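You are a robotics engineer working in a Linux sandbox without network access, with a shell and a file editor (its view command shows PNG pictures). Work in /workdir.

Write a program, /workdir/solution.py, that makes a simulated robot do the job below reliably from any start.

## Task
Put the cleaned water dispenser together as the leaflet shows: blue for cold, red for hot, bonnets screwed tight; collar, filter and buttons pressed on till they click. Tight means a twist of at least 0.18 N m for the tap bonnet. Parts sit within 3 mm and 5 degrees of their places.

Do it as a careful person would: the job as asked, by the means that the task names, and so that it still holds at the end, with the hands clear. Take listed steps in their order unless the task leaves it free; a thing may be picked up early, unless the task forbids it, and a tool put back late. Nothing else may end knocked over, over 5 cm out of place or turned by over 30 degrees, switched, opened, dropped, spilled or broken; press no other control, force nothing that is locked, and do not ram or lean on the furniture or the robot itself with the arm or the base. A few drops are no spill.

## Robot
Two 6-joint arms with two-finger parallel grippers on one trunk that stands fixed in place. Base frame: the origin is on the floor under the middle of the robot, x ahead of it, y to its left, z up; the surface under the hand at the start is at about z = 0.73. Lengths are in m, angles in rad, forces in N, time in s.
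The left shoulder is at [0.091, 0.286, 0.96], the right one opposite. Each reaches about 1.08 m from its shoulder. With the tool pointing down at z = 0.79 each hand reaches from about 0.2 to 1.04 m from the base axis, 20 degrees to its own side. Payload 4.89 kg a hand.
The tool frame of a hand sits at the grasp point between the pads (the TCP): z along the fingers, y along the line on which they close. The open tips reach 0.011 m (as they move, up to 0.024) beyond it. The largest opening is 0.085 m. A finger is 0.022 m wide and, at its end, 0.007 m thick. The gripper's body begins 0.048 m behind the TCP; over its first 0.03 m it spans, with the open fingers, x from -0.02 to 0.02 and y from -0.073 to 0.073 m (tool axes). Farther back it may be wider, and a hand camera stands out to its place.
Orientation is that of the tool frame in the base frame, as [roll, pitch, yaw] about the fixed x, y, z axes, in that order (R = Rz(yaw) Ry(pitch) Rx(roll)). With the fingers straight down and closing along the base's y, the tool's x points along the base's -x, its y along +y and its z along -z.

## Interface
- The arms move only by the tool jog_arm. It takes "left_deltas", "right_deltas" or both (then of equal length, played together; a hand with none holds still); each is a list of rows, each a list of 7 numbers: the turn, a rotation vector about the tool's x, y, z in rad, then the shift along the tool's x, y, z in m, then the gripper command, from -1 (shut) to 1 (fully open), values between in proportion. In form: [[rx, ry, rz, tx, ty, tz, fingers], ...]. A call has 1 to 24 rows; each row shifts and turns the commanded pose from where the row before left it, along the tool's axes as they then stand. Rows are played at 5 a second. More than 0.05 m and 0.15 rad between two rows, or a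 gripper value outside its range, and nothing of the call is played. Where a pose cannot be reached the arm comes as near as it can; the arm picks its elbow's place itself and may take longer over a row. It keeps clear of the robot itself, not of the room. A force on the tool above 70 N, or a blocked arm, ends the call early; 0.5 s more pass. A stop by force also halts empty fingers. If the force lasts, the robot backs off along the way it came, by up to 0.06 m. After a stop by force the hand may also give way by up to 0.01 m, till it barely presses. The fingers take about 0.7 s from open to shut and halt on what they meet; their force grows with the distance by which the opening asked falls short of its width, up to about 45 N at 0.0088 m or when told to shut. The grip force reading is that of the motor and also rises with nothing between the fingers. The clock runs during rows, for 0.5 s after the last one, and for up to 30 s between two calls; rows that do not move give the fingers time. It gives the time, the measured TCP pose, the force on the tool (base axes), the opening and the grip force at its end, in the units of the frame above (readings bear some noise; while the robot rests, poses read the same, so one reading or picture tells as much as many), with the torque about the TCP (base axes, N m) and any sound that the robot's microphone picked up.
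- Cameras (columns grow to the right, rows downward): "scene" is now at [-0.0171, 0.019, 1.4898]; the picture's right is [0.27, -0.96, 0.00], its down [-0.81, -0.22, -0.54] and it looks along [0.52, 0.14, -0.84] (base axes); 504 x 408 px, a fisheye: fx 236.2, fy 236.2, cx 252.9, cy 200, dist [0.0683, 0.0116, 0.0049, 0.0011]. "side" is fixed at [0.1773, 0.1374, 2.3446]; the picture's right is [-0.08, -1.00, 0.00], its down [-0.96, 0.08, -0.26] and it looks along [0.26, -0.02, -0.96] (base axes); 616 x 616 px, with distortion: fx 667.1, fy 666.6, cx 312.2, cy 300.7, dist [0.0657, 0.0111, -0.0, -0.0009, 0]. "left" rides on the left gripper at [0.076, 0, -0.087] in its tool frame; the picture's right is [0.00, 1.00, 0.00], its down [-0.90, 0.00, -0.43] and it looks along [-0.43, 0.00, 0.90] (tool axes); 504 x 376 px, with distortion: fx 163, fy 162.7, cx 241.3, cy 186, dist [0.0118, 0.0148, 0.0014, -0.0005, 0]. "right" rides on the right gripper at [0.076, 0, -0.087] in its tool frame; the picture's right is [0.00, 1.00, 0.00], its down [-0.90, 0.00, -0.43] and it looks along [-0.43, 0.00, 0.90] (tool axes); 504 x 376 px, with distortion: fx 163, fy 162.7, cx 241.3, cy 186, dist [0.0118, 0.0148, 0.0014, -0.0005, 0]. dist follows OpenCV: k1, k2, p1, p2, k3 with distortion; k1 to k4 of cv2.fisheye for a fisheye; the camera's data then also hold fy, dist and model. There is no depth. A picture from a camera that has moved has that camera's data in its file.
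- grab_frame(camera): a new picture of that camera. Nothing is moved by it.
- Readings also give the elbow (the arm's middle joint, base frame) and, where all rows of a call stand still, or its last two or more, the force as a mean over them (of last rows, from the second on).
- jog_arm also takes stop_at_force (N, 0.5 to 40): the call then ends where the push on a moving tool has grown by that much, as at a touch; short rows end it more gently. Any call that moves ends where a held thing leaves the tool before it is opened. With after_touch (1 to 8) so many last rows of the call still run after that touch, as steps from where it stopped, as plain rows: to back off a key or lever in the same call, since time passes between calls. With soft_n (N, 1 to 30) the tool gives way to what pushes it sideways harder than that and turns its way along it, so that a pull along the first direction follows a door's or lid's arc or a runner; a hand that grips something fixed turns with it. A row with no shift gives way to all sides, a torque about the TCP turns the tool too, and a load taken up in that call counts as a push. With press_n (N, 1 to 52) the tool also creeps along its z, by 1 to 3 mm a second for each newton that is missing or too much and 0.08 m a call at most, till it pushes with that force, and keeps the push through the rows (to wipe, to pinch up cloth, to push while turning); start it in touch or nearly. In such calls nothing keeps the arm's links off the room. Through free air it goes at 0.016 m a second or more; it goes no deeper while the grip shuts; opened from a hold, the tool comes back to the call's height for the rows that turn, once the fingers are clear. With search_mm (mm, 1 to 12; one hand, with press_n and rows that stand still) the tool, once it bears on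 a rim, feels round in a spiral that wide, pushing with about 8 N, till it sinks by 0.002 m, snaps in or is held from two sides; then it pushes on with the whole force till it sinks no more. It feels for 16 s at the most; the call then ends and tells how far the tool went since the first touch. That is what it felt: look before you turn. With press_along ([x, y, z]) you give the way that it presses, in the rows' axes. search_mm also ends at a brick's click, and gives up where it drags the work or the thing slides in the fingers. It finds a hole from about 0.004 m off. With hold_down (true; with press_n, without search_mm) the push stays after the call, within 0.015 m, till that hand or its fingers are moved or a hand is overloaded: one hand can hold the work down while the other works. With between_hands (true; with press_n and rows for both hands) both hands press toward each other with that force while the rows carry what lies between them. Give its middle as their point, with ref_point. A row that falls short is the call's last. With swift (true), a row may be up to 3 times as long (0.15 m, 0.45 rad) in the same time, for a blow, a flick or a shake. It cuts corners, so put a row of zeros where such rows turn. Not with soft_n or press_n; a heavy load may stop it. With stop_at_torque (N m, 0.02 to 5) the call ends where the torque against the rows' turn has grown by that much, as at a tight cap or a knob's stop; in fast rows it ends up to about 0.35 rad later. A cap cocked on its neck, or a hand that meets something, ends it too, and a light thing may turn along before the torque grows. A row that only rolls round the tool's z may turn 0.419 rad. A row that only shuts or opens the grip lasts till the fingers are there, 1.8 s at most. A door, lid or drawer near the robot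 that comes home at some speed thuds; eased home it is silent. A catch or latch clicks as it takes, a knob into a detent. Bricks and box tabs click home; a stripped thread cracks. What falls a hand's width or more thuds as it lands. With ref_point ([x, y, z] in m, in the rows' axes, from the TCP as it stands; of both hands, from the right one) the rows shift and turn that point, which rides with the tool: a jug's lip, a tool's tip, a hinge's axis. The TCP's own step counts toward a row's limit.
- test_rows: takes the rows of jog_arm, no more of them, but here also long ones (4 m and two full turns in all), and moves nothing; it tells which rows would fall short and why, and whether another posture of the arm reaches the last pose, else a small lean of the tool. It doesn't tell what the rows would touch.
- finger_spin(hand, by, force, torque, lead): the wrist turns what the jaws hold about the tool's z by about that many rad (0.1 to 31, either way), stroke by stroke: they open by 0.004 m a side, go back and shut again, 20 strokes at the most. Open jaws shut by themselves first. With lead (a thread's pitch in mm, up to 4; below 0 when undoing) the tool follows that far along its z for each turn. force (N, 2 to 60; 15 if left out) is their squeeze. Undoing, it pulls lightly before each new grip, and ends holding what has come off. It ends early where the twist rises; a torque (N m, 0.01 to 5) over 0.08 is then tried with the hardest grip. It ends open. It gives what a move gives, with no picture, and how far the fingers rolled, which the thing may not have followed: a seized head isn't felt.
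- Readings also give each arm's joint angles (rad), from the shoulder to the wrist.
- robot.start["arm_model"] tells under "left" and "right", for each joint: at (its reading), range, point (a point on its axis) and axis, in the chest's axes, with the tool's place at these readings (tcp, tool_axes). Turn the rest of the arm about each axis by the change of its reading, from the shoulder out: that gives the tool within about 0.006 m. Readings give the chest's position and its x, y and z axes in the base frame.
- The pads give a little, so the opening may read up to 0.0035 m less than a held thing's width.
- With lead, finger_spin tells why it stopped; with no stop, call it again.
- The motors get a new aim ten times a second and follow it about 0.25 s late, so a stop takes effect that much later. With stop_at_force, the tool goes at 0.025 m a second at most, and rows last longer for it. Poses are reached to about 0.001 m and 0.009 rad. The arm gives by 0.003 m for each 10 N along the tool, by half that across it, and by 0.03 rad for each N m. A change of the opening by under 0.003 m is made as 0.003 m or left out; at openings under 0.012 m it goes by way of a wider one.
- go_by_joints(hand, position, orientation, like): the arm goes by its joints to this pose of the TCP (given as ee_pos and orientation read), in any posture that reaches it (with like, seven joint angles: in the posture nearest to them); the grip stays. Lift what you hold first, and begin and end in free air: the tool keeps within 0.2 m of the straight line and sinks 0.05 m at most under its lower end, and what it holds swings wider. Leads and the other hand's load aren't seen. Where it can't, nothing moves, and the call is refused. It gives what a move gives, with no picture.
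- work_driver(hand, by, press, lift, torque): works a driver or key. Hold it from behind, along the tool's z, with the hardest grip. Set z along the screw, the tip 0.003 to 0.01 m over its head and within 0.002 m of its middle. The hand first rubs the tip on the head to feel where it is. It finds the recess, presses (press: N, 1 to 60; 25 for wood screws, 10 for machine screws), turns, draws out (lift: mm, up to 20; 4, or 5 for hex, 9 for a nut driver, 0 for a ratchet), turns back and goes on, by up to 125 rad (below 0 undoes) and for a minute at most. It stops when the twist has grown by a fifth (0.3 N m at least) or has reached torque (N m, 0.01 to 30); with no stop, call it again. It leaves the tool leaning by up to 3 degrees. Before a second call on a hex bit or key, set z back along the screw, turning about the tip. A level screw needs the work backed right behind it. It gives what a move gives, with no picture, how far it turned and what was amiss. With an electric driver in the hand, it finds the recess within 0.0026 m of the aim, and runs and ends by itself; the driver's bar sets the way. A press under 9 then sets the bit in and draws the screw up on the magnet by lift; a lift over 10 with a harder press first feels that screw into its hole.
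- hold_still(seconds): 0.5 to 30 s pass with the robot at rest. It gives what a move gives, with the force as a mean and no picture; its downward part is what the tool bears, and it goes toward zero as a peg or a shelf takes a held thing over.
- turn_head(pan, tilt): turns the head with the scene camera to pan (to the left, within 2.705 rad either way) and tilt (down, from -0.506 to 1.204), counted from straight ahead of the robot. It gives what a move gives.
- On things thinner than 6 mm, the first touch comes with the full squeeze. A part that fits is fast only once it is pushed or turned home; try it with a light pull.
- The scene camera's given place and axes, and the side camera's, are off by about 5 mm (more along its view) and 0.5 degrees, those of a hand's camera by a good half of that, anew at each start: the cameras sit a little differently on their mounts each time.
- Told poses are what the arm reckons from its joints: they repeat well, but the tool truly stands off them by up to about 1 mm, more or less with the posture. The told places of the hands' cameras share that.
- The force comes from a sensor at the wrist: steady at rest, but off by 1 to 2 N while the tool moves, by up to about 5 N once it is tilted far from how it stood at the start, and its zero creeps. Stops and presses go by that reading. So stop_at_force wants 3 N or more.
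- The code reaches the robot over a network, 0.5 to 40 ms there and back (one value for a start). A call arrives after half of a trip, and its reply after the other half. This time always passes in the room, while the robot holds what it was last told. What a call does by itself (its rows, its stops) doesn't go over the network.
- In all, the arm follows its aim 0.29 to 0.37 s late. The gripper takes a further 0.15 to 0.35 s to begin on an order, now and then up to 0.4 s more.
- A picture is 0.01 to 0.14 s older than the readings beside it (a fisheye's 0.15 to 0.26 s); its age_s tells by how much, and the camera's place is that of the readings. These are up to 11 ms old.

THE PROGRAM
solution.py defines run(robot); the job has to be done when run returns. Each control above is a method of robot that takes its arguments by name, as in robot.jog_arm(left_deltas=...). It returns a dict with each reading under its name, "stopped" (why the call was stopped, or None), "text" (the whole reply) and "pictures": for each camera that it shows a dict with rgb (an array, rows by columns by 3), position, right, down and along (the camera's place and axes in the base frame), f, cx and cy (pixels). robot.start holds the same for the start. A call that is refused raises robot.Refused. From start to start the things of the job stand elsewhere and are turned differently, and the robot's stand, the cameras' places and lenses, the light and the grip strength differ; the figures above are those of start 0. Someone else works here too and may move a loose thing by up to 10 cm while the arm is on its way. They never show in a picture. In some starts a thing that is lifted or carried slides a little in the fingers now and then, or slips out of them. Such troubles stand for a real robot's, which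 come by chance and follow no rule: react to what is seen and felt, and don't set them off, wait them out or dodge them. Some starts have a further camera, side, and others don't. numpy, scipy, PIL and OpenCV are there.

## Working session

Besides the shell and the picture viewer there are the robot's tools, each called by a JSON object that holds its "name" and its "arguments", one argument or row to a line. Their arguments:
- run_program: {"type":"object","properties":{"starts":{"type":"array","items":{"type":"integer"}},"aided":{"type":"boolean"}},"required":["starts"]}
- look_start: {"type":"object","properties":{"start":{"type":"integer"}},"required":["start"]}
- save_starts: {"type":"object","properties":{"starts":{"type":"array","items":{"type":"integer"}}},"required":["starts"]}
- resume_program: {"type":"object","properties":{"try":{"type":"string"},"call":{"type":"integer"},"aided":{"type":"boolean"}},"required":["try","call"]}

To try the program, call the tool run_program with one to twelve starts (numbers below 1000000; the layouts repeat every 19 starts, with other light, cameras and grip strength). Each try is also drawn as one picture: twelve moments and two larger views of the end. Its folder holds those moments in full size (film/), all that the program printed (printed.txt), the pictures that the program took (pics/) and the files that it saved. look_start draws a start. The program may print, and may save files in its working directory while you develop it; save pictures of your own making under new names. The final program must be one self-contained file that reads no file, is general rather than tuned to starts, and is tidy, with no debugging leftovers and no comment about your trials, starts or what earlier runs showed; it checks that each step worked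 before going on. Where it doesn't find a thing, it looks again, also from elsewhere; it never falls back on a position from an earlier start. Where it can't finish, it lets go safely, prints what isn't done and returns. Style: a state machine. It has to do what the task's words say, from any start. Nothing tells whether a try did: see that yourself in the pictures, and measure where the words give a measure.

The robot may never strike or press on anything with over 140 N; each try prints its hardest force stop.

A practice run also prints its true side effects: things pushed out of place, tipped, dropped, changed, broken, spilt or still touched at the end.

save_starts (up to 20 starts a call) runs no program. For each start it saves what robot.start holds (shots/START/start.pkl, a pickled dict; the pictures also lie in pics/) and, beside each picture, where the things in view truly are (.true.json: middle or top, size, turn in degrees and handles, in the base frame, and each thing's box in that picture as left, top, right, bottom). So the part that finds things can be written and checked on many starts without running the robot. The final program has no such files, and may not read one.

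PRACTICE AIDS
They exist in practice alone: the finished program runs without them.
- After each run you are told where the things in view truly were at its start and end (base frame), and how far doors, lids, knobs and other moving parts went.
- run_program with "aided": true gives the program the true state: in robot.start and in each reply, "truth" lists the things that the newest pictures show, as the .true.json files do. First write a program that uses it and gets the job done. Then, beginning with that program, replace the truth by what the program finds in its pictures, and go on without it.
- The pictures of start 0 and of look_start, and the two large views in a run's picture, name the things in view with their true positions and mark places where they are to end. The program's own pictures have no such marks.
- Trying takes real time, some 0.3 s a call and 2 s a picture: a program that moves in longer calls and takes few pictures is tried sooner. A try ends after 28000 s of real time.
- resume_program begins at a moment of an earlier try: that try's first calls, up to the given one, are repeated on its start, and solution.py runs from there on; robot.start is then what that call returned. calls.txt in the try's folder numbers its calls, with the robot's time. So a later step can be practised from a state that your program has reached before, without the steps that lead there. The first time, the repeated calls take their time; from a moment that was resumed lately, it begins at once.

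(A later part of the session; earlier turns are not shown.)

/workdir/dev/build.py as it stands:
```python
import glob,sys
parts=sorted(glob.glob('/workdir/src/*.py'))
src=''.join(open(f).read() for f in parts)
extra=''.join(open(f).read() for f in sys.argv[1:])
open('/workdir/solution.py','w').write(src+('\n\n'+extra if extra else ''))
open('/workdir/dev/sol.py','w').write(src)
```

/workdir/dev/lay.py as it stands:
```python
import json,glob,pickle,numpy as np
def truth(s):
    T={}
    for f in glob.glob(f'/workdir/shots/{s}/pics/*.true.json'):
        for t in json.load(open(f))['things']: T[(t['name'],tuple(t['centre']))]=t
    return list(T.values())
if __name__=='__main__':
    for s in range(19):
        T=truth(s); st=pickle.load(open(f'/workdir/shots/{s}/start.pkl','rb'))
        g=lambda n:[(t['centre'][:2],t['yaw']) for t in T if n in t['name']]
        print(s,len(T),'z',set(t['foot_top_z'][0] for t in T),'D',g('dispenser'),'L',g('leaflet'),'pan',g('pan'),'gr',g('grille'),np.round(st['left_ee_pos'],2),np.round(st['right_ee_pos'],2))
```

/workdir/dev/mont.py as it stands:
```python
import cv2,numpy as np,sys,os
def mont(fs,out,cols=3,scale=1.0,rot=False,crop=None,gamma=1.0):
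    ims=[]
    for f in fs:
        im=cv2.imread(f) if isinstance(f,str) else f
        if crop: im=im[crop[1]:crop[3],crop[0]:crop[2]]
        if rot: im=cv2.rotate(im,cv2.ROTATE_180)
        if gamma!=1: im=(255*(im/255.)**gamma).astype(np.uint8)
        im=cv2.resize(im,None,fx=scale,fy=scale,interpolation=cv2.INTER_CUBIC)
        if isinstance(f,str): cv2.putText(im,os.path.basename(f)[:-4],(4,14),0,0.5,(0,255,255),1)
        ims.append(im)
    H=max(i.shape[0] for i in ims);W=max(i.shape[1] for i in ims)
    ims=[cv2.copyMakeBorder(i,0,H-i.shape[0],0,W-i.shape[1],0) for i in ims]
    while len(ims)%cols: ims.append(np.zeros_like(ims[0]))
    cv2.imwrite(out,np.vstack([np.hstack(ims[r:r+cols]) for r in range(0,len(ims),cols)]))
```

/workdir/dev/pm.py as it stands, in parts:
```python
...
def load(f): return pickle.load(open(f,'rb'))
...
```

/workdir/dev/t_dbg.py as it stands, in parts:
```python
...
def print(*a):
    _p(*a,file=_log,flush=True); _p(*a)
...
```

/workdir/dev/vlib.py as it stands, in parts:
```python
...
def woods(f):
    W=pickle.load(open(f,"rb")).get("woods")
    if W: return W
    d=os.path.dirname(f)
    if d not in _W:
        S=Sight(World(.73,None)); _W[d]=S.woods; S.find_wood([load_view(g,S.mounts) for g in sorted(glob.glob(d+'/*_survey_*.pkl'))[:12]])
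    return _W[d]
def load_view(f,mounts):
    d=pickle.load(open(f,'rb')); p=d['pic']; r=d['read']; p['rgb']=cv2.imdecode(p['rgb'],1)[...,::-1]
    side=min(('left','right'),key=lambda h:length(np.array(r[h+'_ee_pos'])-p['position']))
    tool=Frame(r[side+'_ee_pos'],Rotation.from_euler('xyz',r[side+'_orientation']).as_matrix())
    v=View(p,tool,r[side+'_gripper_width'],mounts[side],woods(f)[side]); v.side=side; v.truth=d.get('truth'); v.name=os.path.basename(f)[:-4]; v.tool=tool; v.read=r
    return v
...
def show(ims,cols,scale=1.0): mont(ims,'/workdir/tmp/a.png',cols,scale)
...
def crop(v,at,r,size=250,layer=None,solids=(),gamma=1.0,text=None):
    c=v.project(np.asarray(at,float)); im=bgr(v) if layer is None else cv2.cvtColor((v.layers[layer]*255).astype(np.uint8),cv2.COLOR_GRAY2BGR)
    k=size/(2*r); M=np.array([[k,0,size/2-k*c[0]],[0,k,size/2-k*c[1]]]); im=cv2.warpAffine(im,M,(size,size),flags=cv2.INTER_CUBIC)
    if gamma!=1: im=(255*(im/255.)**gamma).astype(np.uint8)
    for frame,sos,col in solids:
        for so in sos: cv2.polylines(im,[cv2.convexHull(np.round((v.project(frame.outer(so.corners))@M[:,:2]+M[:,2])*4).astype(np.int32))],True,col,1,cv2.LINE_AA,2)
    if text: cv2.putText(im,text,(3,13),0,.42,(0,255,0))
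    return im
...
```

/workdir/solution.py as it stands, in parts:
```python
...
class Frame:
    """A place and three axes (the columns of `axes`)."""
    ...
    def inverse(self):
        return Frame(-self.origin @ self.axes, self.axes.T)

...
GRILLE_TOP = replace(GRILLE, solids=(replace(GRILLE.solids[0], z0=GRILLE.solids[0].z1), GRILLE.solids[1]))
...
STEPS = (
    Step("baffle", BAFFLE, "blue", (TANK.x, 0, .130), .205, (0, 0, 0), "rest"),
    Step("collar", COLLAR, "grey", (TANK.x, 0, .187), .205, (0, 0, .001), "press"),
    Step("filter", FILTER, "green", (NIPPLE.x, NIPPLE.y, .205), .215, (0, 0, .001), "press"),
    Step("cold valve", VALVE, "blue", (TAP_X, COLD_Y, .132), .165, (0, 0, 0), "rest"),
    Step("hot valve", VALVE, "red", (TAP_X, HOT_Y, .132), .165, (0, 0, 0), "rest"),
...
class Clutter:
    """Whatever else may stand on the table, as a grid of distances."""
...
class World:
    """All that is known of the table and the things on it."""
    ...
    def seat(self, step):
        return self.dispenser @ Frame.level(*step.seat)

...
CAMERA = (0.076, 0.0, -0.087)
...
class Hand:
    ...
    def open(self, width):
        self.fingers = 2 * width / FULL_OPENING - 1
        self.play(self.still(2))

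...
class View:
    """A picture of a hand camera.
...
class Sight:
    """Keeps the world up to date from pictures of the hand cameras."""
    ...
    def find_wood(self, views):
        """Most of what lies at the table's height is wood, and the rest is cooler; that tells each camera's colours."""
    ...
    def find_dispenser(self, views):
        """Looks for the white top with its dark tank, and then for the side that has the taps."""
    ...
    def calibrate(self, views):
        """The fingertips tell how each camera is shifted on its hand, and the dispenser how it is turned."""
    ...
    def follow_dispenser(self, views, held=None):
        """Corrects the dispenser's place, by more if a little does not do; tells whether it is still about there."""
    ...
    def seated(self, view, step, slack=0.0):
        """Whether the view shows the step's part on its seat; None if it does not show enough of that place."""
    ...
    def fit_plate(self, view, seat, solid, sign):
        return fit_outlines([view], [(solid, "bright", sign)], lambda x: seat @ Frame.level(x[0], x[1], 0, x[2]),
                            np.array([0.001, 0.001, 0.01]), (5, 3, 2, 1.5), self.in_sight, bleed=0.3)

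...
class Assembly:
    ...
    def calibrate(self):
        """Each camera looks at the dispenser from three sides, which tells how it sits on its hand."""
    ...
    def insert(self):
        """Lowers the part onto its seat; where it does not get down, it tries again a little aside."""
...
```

View /workdir/tmp/a.png

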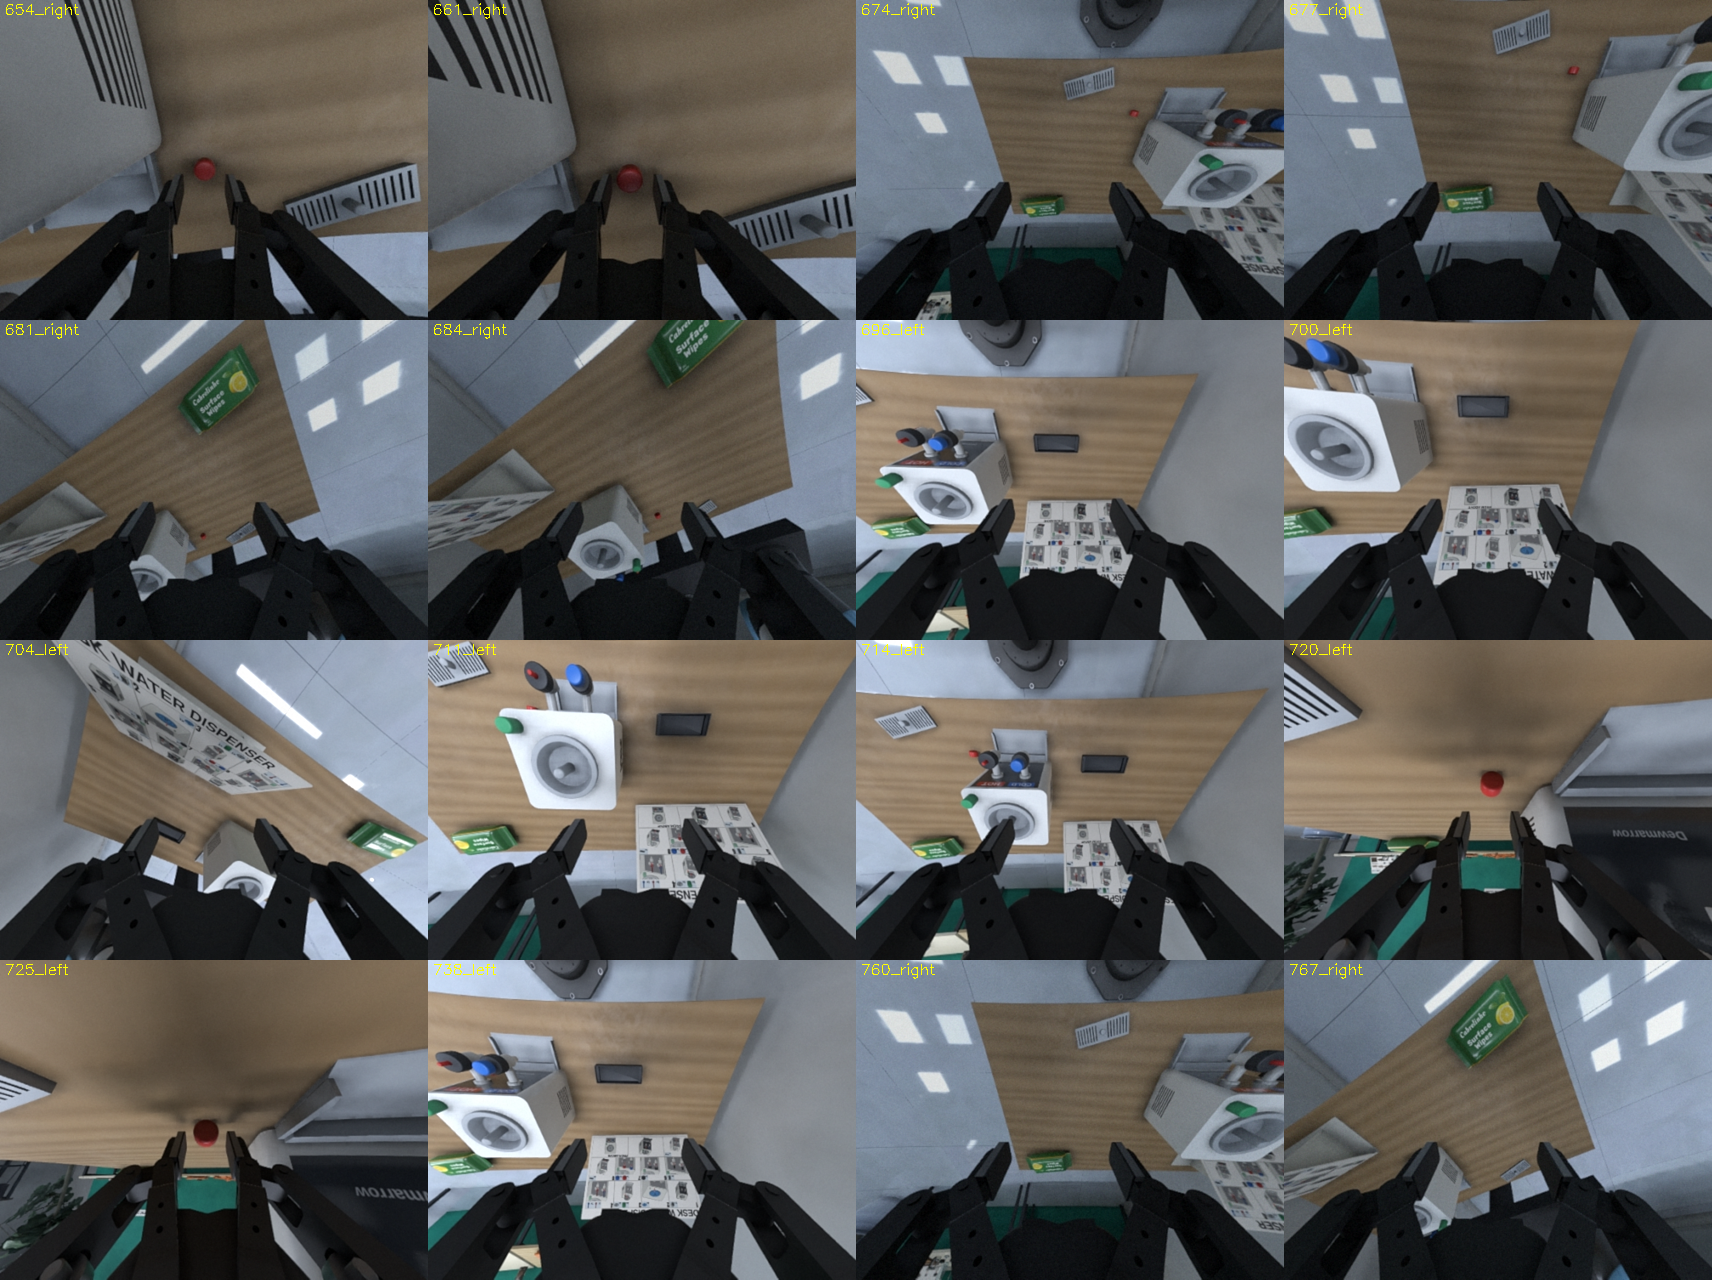

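View /workdir/tmp/b.png

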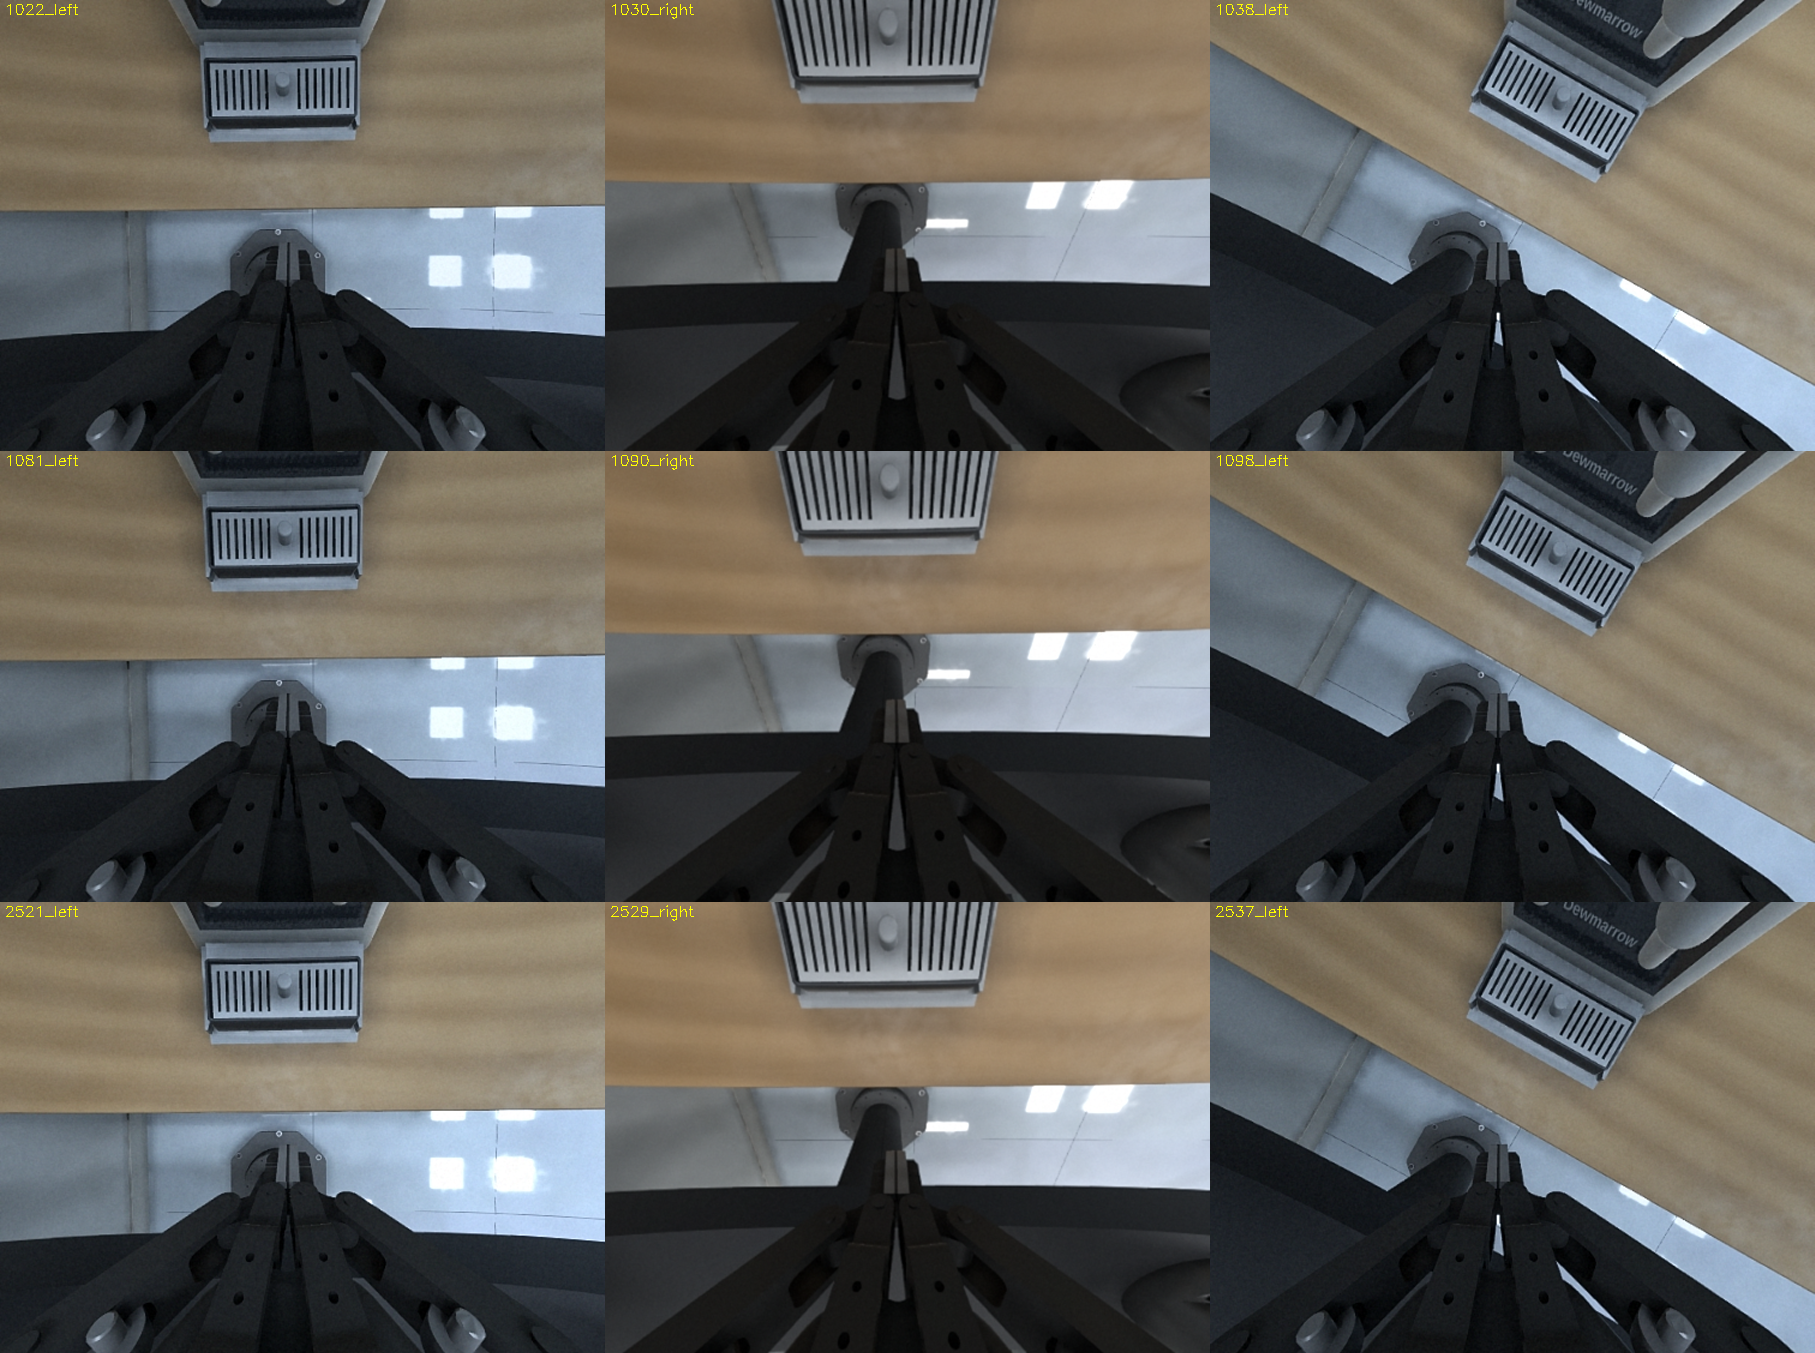

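```bash
cd /workdir; grep -l "pics/" dev/*.py; cat dev/m18.py | head -40; sed -n 1,60p src/c_arm.py
```

```text
dev/lay.py
dev/m17.py
dev/pl.py
import sys; sys.path.insert(0,'dev')
from vlib import *
ims=[]
for f in sorted(glob.glob('runs/050_start223/*_inspect_grille.pkl'))[:1]+sorted(glob.glob('runs/050_start223/*_grasp_grille.pkl'))[:1]:
    v,w,S=load2(f); w.fitted=[]
    p=[q for q in w.loose if q.kind is GRILLE][0]; t=tnear(v,GRILLE,p.middle); T=Frame.level(*t['centre'][:2],.73,np.radians(t['yaw'])+PI/2)
    S.mask(v,[o for o in w.loose if o is not p])
    fits=[S.fit_part([v],replace(p,kind=k),(8,4,2,2)) for k in (GRILLE,GRILLE_TOP)]
    for q in fits: print(f[-25:],T.inner(q.frame.origin)*1e3,np.degrees(wrap(2*(q.frame.yaw-T.yaw))/2),q.edges,q.share,'before',T.inner(p.frame.origin)*1e3)
    for layer in (None,'grey'):
        ims.append(crop(v,p.middle,110,480,layer,[(T,GRILLE.solids,(0,255,0))]+[(q.frame,q.kind.solids,c) for q,c in zip(fits,((0,0,255),(255,0,0)))]))
    ims.append(crop(v,p.middle,110,480))
show(ims,3)


# ------------------------------------------------------------------------------------------------
# Model of the arms
# ------------------------------------------------------------------------------------------------
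# A pose is [x, y, z, yaw, lean]: the jaws always close along a level line, and the tool leans about
# that line. With yaw 0 the camera is on the robot's side; a positive lean turns the camera upward.

FULL_OPENING = 0.085
PAD_HALF_WIDTH = 0.011
CAMERA = (0.076, 0.0, -0.087)


def tool_axes(poses):
    poses = np.asarray(poses)
    cy, sy, cl, sl = np.cos(poses[..., 3]), np.sin(poses[..., 3]), np.cos(poses[..., 4]), np.sin(poses[..., 4])
    return np.stack([np.stack([-cl * cy, -cl * sy, sl], -1), np.stack([-sy, cy, 0 * cy], -1),
                     np.stack([-sl * cy, -sl * sy, -cl], -1)], -1)


def tool_frame(pose):
    return Frame(pose[:3], tool_axes(pose))


def raised(pose, height):
    return np.asarray(pose) + np.multiply.outer(height, (0, 0, 1.0, 0, 0))


def leaned(pose, angle, pivot):
    """The pose, leaning further by this angle about a point."""
    further = pose + (0, 0, 0, 0, angle * np.sign(pose[4]))
    further[:3] = pivot - tool_axes(further) @ tool_frame(pose).inner(pivot)
    return further


def following(pose, moved):
    """The pose, shifted and turned on the table along with a thing that has been `moved`."""
    return np.r_[moved.outer(pose[:3]), pose[3] + moved.yaw, pose[4]]


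def tip_depth(opening):
    """How far the fingertips reach beyond the TCP."""
    return np.sqrt(.0575 ** 2 - (opening / 2 - .0057) ** 2) - .033


def chain(a, b, count):
    return np.linspace(np.asarray(a, float), np.asarray(b, float), count)


@functools.lru_cache(maxsize=64)
def hand_spheres(opening):
    """Rows of x, y, z, radius, slack in the tool frame. The pads' slack lets them come closer to things."""
    pad, tip = opening / 2, tip_depth(opening)
    joint = np.array([pad + .0075, tip - .0445])
    knuckle = joint + (.018, -.0065)
    swing = 0.57 - np.arcsin((pad - .0057) / .0575)
    crank = np.array([.0306 + .0318 * np.cos(swing), -.0835 + .0318 * np.sin(swing)])
    links = ((chain((pad + .0005, tip), (pad + .007, tip), 2), (-.011, .011), 0.0, .003),
             (chain((pad + .004, tip - .004), (pad + .004, tip - .036), 5), (-.007, 0, .007), .004, .003),
             (chain((pad + .007, tip - .018), knuckle, 5), (-.007, .007), .0055, .001),
```

```bash
cd /workdir; cat dev/m17.py; cat dev/pl.py | head -30
```

```text
import sys,glob,json,cv2,numpy as np
sys.path.insert(0,'dev')
from mont import mont
at=np.array([0.699,0.371,0.759]); ims=[]
for f in sorted(glob.glob('runs/049_start223/pics/*_left.json'),key=lambda f:int(f.split('/')[-1].split('_')[0])):
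    n=int(f.split('/')[-1].split('_')[0])
    if n<775 or n>1100: continue
    d=json.load(open(f)); A=np.array([d['right'],d['down'],d['along']]); l=A@(at-d['position'])
    if l[2]<.05: continue
    c=l[:2]/l[2]*d['f']+(d['cx'],d['cy']); dist=np.linalg.norm(l)
    if not(30<c[0]<470 and 20<c[1]<260) or dist>.5: continue
    r=.11*d['f']/l[2]; k=300/(2*r); M=np.array([[k,0,150-k*c[0]],[0,k,150-k*c[1]]])
    im=cv2.warpAffine(cv2.imread(f[:-4]+'png'),M,(300,300),flags=cv2.INTER_CUBIC); im=(255*(im/255.)**.7).astype(np.uint8)
    cv2.putText(im,f'{n} {np.round(d["position"]-at,2)}',(3,13),0,.42,(0,255,0)); ims.append(im)
print(len(ims)); mont(ims[:16],'tmp/a.png',4,1)
import cv2,numpy as np,glob,json,re,sys
def files(run): return sorted(glob.glob(f'/workdir/runs/{run}/pics/*.png'),key=lambda f:int(re.findall(r'/(\d+)_',f)[-1]))
def listing(run,a=0,b=10**6,zmax=9):
    t={}
    calls=[l.split() for l in open(f'/workdir/runs/{run}/calls.txt') if 'grab_frame' in l]
    fs=[f for f in files(run) if not f.split('/')[-1].startswith('000_')]
    for i,(f,c) in enumerate(zip(fs,calls)):
        p=json.load(open(f[:-3]+'json'))['position']
        if a<=i<b and p[2]<zmax: print(i,f.split('/')[-1][:-4],'call',c[0],c[1],[round(x,2) for x in p],end=' | ')
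def sheet(run,keys,crop=None,z=1,cols=3):
    ims=[]
    for k in keys:
        f=glob.glob(f'/workdir/runs/{run}/pics/{k:03d}_*.png')[0]; im=cv2.imread(f)
        if crop: im=im[crop[1]:crop[3],crop[0]:crop[2]]
        im=cv2.resize(im,None,fx=z,fy=z,interpolation=cv2.INTER_CUBIC); cv2.putText(im,f.split('/')[-1][:-4],(5,20),0,.6,(0,255,255),2); ims.append(im)
    while len(ims)%cols: ims.append(0*ims[0])
    cv2.imwrite('/workdir/tmp/a.png',np.vstack([np.hstack(ims[i:i+cols]) for i in range(0,len(ims),cols)]))
```

```bash
cd /workdir; cp solution.py tmp/keep_final.py; python dev/build.py >/dev/null; cp tmp/keep_final.py solution.py
cat > dev/fp.py <<'EOF'
"""views from the pics folder of a run of the final program"""
import sys; sys.path.insert(0,'dev')
from vlib import *
import json,sol
TOLD=Frame(CAMERA,Rotation.from_matrix(np.array([(0,1,0),(-.9043,0,-.4269),(-.4269,0,.9043)]).T).as_matrix())
def names(run): return sorted((os.path.basename(f)[:-4] for f in glob.glob(f'runs/{run}/pics/*.png') if '/000_' not in f),key=lambda n:int(n.split('_')[0]))
def pview(run,n,S,opening=.085):
    p=json.load(open(f'runs/{run}/pics/{n}.json')); p['rgb']=cv2.imread(f'runs/{run}/pics/{n}.png')[...,::-1]; side=n.split('_')[1]
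    cam=Frame(p['position'],Rotation.from_matrix(np.array([p['right'],p['down'],p['along']]).T).as_matrix())
    v=View(p,cam@TOLD.inverse(),opening,S.mounts[side],S.woods[side]); v.name=n; return v
def setup(run):
    w=World(.73,Clutter(.73)); S=Sight(w); N=names(run); vs=[pview(run,n,S) for n in N[:12]]
    S.find_wood(vs); S.find_dispenser(vs); S.calibrate(vs); vs+=[pview(run,n,S) for n in N[12:18]]; S.calibrate(vs); return w,S
EOF
cat > dev/m26.py <<'EOF'
import sys; sys.path.insert(0,'dev')
from fp import *
run='054_start238'; w,S=setup(run); print(w.dispenser.origin,np.degrees(w.dispenser.yaw),[m*1e3 for m in S.mounts.values()])
w.fitted=list(STEPS[:12]); sol.DEBUG=lambda *a,**k: print('   ',*a)
S.follow_dispenser([pview(run,n,S) for n in names(run) if 1167<=int(n.split('_')[0])<=1207])
ims=[]
for n in '1022_left 1030_right 1038_left 1081_left 1098_left 1229_left 2521_left 2529_right 2537_left'.split():
    v=pview(run,n,S,0.0); print(n); S.follow_dispenser([v]); st=STEPS[12]; print('   ->',S.seated(v,st))
    fr=S.fit_plate(v,w.seat(st),GRILLE_TOP.solids[0],1)[0]
    ims.append(crop(v,w.seat(st).origin,90,560,solids=[(fr,GRILLE_TOP.solids[:1],(0,255,0))],text=n))
show(ims,3)
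EOF
python dev/m26.py
```

```text
[ 0.57 -0.05  0.73] -179.93266114126155 [array([-2.04,  0.99,  0.55, -9.06,  1.08,  7.69]), array([-1.44, -0.57,  7.43, -1.66,  1.6 ,  0.64])]
    dispenser [2.47 0.76 0.  ] 0.13 1329 0.84
1022_left
    dispenser [-0.45  0.    0.  ] 0.01 46 0.85
    seated [-0.31 -1.24  0.  ] 109 109 0.94 0.92
   -> False
1030_right
    dispenser [0.05 0.01 0.  ] 0.03 45 0.98
   -> None
1038_left
    dispenser [-0.47 -0.    0.  ] -0.0 46 0.83
    seated [-1.01 -1.71  0.  ] 110 110 0.95 0.96
   -> False
1081_left
    dispenser [-0.39 -0.01  0.  ] 0.0 46 0.83
    seated [-0.28 -1.48  0.  ] 109 109 0.94 0.97
   -> False
1098_left
    dispenser [-0.5 -0.   0. ] -0.0 46 0.85
    seated [-0.78 -1.78  0.  ] 109 109 0.94 0.92
   -> False
1229_left
    dispenser [-0.37  0.01  0.  ] 0.01 46 0.87
    seated [-0.09 -1.78  0.  ] 110 110 0.94 0.92
   -> False
2521_left
    dispenser [-0.42  0.01  0.  ] 0.01 46 0.87
    seated [-0.19 -1.57  0.  ] 110 110 0.94 1.0
   -> False
2529_right
    dispenser [-0.07  0.02  0.  ] 0.02 45 0.98
   -> None
2537_left
    dispenser [-0.49 -0.    0.  ] -0.0 46 0.85
    seated [-0.76 -1.99  0.  ] 109 109 0.94 0.97
   -> False
```

View /workdir/tmp/a.png

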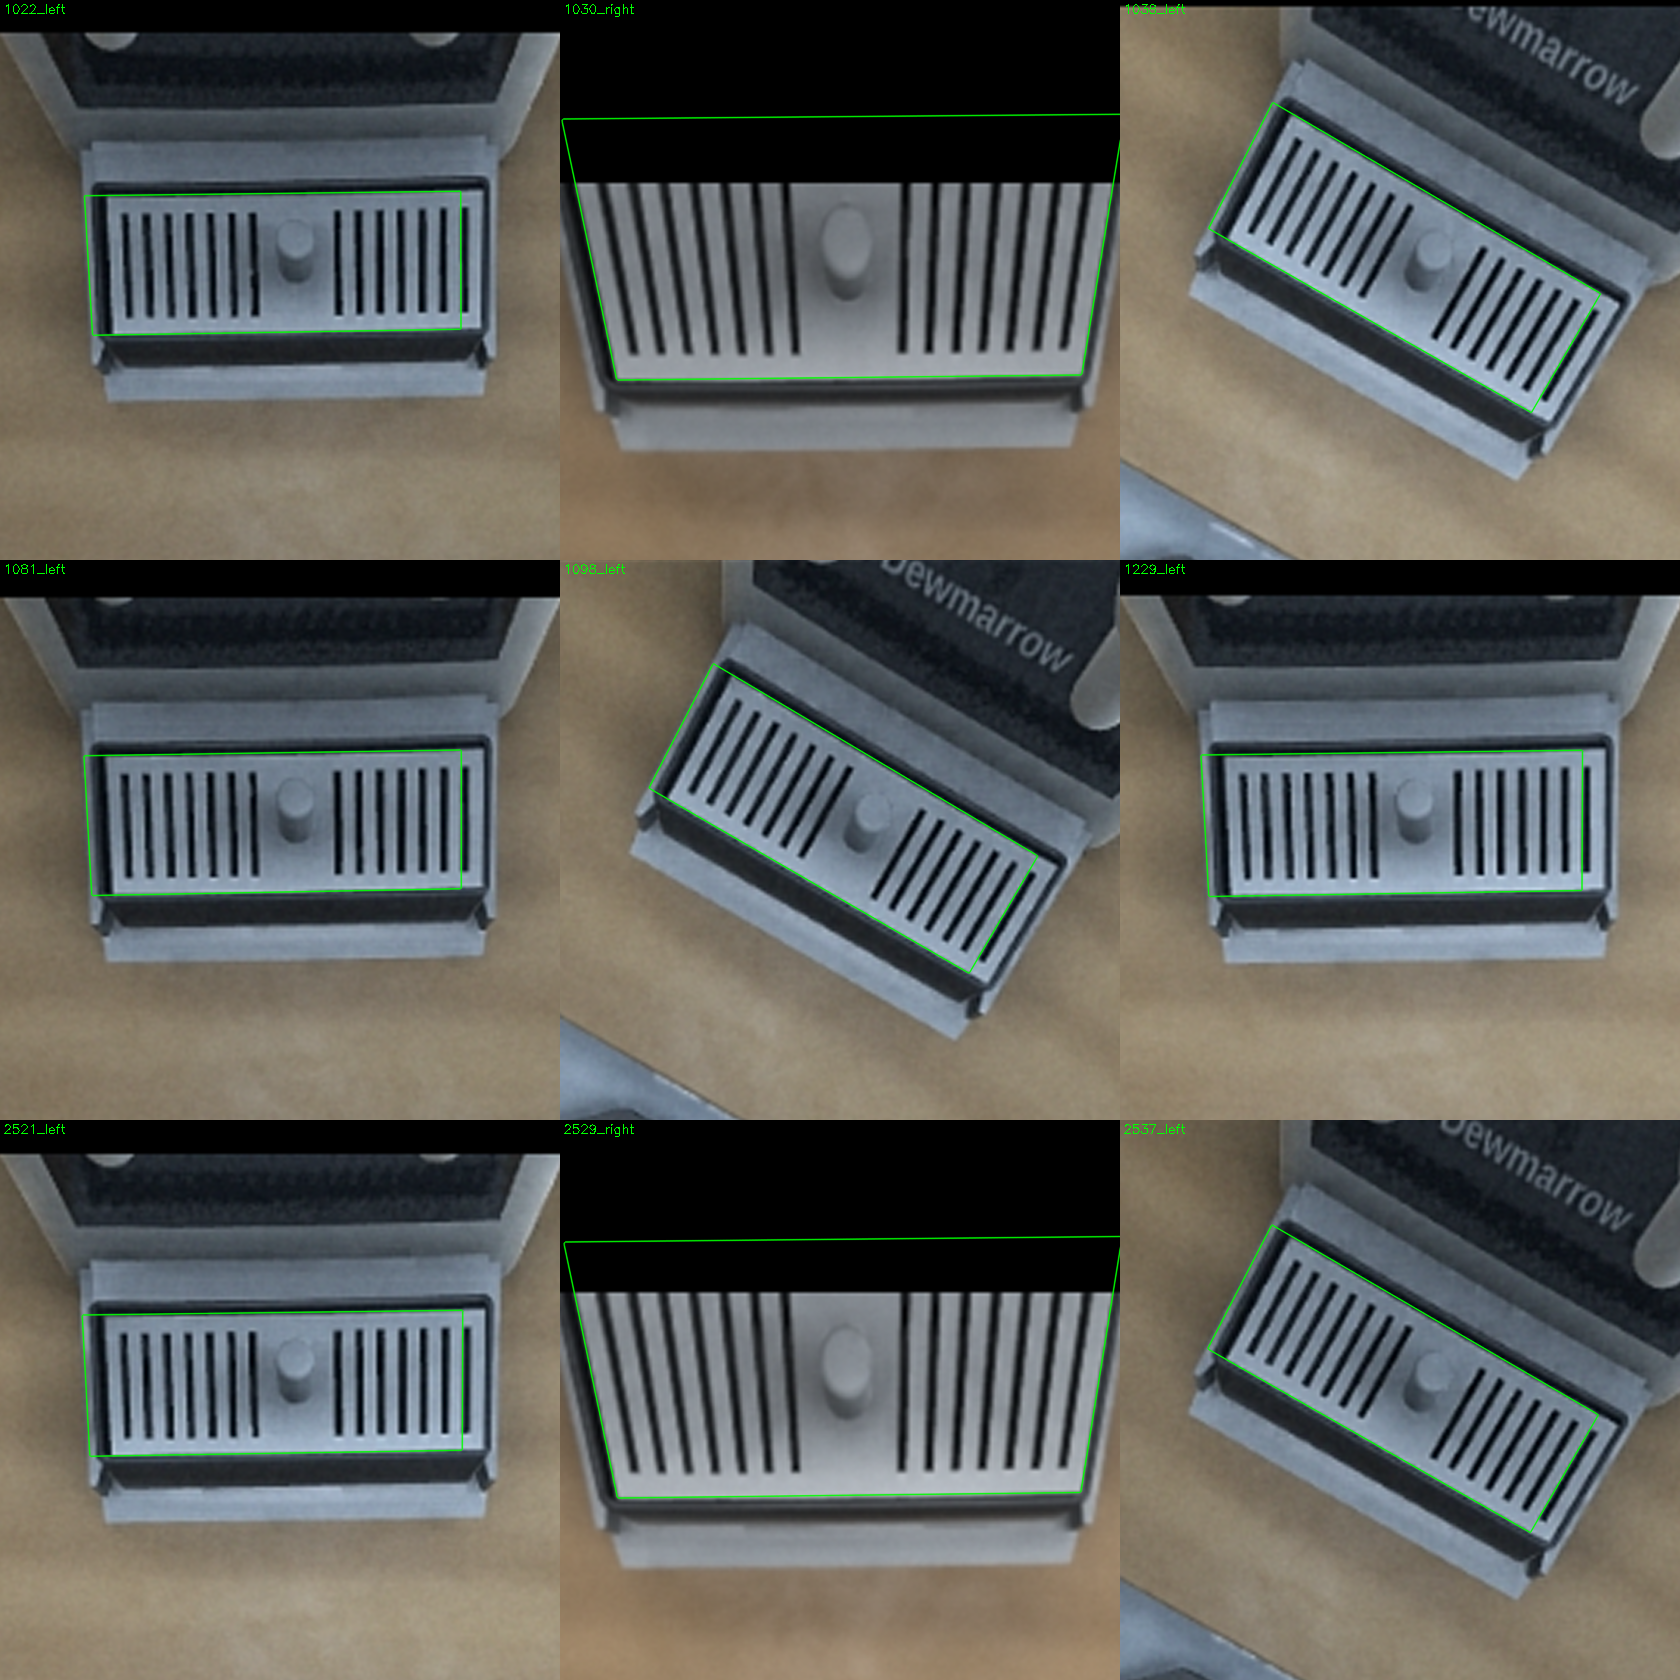

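```bash
cd /workdir; ls runs | tr '\n' ' '; cat > dev/m27.py <<'EOF'
import sys; sys.path.insert(0,'dev')
from vlib import *
for d in sorted(glob.glob('runs/0[45]*')):
    fs=sorted(glob.glob(d+'/*.pkl')); got={}
    for f in fs[-40:]:
        D=pickle.load(open(f,'rb'))
        if 'mounts' not in D: break
        v=load_view(f,D['mounts']); got[v.side]=(v.told.origin*1e3,v.told.axes[:,2]*100,D['mounts'][v.side]*1e3)
    for s,g in got.items(): print(d[5:],s,*g)
EOF
python dev/m27.py; python - <<'EOF'
import json
for s in ('left','right'):
    print(json.load(open(f'/workdir/runs/054_start238/pics/000_{s}.json')))
EOF
```

```text
020_start10 020_start11 020_start2 020_start3 020_start4 020_start5 020_start8 020_start9 021_start0 021_start3 022_start0 022_start3 022_start4 023_start100 023_start101 023_start106 023_start107 023_start108 023_start109 023_start110 023_start111 023_start112 023_start95 023_start98 023_start99 024_start114 024_start115 024_start116 024_start117 024_start118 024_start121 024_start122 024_start123 024_start124 024_start127 024_start128 024_start129 026_start152 026_start153 026_start154 026_start155 026_start156 026_start157 026_start158 026_start159 026_start160 026_start161 026_start162 026_start163 027_start164 027_start165 027_start166 027_start167 027_start168 027_start169 027_start170 027_start171 027_start172 027_start173 027_start174 027_start175 029_start156 029_start158 029_start159 029_start165 029_start166 029_start173 029_start174 029_start175 030_start176 030_start177 030_start178 030_start179 030_start180 030_start181 030_start182 030_start183 030_start184 030_start185 030_start186 030_start187 038_start118 039_start199 039_start200 039_start201 039_start202 039_start203 039_start204 039_start205 039_start206 039_start207 039_start208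 039_start209 039_start210 040_start199 040_start202 040_start203 040_start207 040_start210 041_start202 042_start202 043_start202 044_start203 045_start203 046_start152 046_start154 046_start155 046_start160 046_start162 046_start168 047_start211 047_start212 047_start213 047_start214 047_start215 047_start216 047_start217 047_start218 047_start219 047_start220 047_start221 047_start222 048_start211 048_start213 048_start214 048_start215 048_start216 048_start217 048_start218 048_start219 049_start223 049_start224 049_start225 049_start226 049_start227 049_start228 049_start229 049_start230 049_start231 049_start232 049_start233 049_start234 051_start223 051_start224 051_start225 051_start231 051_start233 051_start234 053_start223 053_start224 053_start225 053_start233 054_start235 054_start236 054_start237 054_start238 054_start239 054_start240 054_start241 054_start242 054_start243 054_start244 054_start245 054_start246 048_start211 left [ 76.93   0.16 -86.18] [-43.03   0.09  90.27] [ 1.96 -0.16 -3.24 -4.64 -3.36  6.38]
048_start211 right [ 77.69  -0.05 -87.17] [-43.02  -0.1   90.28] [-0.4  -0.89 -0.3  -1.86 -2.98  1.3 ]
048_start213 left [ 76.89  -1.01 -87.03] [-42.94   0.09  90.31] [-4.24  0.04 -2.93 -8.48  2.04 -3.32]
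048_start213 right [ 76.25  -1.61 -85.75] [-43.09   0.14  90.24] [-2.1   4.25 -3.01 -0.66  1.   -4.6 ]
048_start214 left [ 76.2   -0.77 -86.61] [-43.06  -0.04  90.26] [-1.48 -1.99 -0.45 -1.58 -8.3   2.85]
048_start214 right [ 76.3    1.14 -86.07] [-42.94  -0.12  90.31] [-3.43  3.11  0.67 -0.51  0.27 -3.32]
048_start215 left [ 75.29  -0.25 -86.87] [-43.16  -0.07  90.21] [-1.18  3.95 -9.36 -3.79 -0.41 -2.52]
048_start215 right [ 75.65   0.06 -85.4 ] [-42.9   -0.15  90.33] [-1.14 -0.48  1.68  2.46 -0.57  3.33]
048_start216 left [ 75.66  -0.53 -86.71] [-43.2   -0.1   90.19] [ 0.47 -0.57 -0.85 -7.24 -2.3   1.92]
048_start216 right [ 74.95   0.32 -87.11] [-42.95  -0.18  90.3 ] [ 1.37  3.76 -0.18  0.99 -1.57 -1.14]
048_start217 left [ 77.02  -0.92 -87.04] [-42.96  -0.11  90.3 ] [ 6.14 -1.19 -5.89  0.44 -3.3  -0.15]
048_start217 right [ 77.02  -1.95 -85.58] [-43.23   0.    90.17] [-1.51 -3.69 -3.48 -2.39 -4.4   1.85]
048_start218 left [ 76.75  -0.73 -86.81] [-42.94   0.05  90.31] [-3.05 -1.55 -0.62 -3.73 -2.98 -3.63]
048_start218 right [ 76.26  -0.67 -86.18] [-43.08  -0.11  90.24] [-0.8   2.82 -4.   -0.66  0.43  0.06]
048_start219 left [ 76.68   1.12 -86.35] [-43.16  -0.05  90.21] [ 1.07  1.17 -9.22 -3.93 -2.63  0.12]
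048_start219 right [ 76.78   1.52 -86.42] [-42.92  -0.03  90.32] [ 3.55 -1.5  -9.3   5.34  4.02 -0.73]
051_start223 left [ 76.77  -0.09 -86.15] [-43.1   -0.02  90.23] [-3.21  1.02  4.5  -8.04 -1.51  0.87]
051_start223 right [ 75.24  -0.56 -86.1 ] [-43.14  -0.01  90.21] [ 0.33 -1.83 -9.18  0.99  1.23  2.43]
051_start224 left [ 77.13   0.54 -85.62] [-43.04  -0.09  90.26] [ 1.62  0.68 -2.63 -1.72 -6.09 -1.3 ]
051_start225 left [ 77.07  -0.15 -86.18] [-43.     0.03  90.28] [-0.48 -1.12  1.81 -7.66 -6.04 -2.02]
051_start231 left [ 77.13  -0.01 -85.92] [-42.96   0.11  90.3 ] [-1.4   2.6  -6.43 -1.16 -0.81 -0.5 ]
051_start233 left [ 76.57  -0.94 -86.16] [-43.01  -0.08  90.28] [ 2.48 -0.01 -4.32 -0.6   0.24  0.25]
051_start234 left [ 77.43   0.16 -85.82] [-43.25   0.01  90.16] [-3.8  -0.55  2.9  -7.62 -2.58 -0.19]
053_start223 right [ 76.21   0.98 -85.85] [-42.88   0.03  90.34] [ 0.22 -2.01 -9.14  0.8   1.83  3.07]
053_start223 left [ 76.78  -0.14 -86.06] [-43.05   0.08  90.26] [-3.09  0.97  4.56 -8.22 -1.81  0.15]
053_start224 right [ 75.1    0.78 -86.08] [-43.04   0.07  90.26] [-1.88 -1.54  1.16 -1.34  5.02  6.05]
053_start224 left [ 77.38   0.73 -86.13] [-43.03  -0.09  90.27] [ 1.72  0.53 -2.61 -2.55 -7.06 -1.83]
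053_start225 right [ 75.69   1.09 -86.39] [-43.06  -0.02  90.25] [-2.35 -2.18  2.24 -3.27  2.14  3.27]
053_start225 left [ 77.19  -0.01 -86.17] [-42.97  -0.04  90.3 ] [-0.44 -1.11  1.6  -7.58 -5.96 -2.08]
053_start233 right [ 75.74   0.41 -85.09] [-42.99  -0.09  90.29] [ 0.52 -2.35 -0.85 -6.4   3.33 -1.47]
053_start233 left [ 76.93  -1.14 -86.16] [-43.05  -0.09  90.26] [ 2.5  -0.27 -4.39 -1.   -0.64  0.57]
{'position': [0.5015, 0.2002, 1.2454], 'right': [-0.001, 1.0, -0.0031], 'down': [0.9026, 0.0023, 0.4306], 'along': [0.4306, -0.0023, -0.9026], 'f': 163.0, 'cx': 241.3, 'cy': 186.0, 'fy': 162.7, 'dist': [0.0118, 0.0148, 0.0014, -0.0005, 0], 'model': 'radial', 'age_s': 0.044}
{'position': [0.5478, -0.3176, 1.2153], 'right': [0.0005, 1.0, -0.001], 'down': [0.9025, -0.0, 0.4307], 'along': [0.4307, -0.0011, -0.9025], 'f': 163.0, 'cx': 241.3, 'cy': 186.0, 'fy': 162.7, 'dist': [0.0118, 0.0148, 0.0014, -0.0005, 0], 'model': 'radial', 'age_s': 0.046}
```

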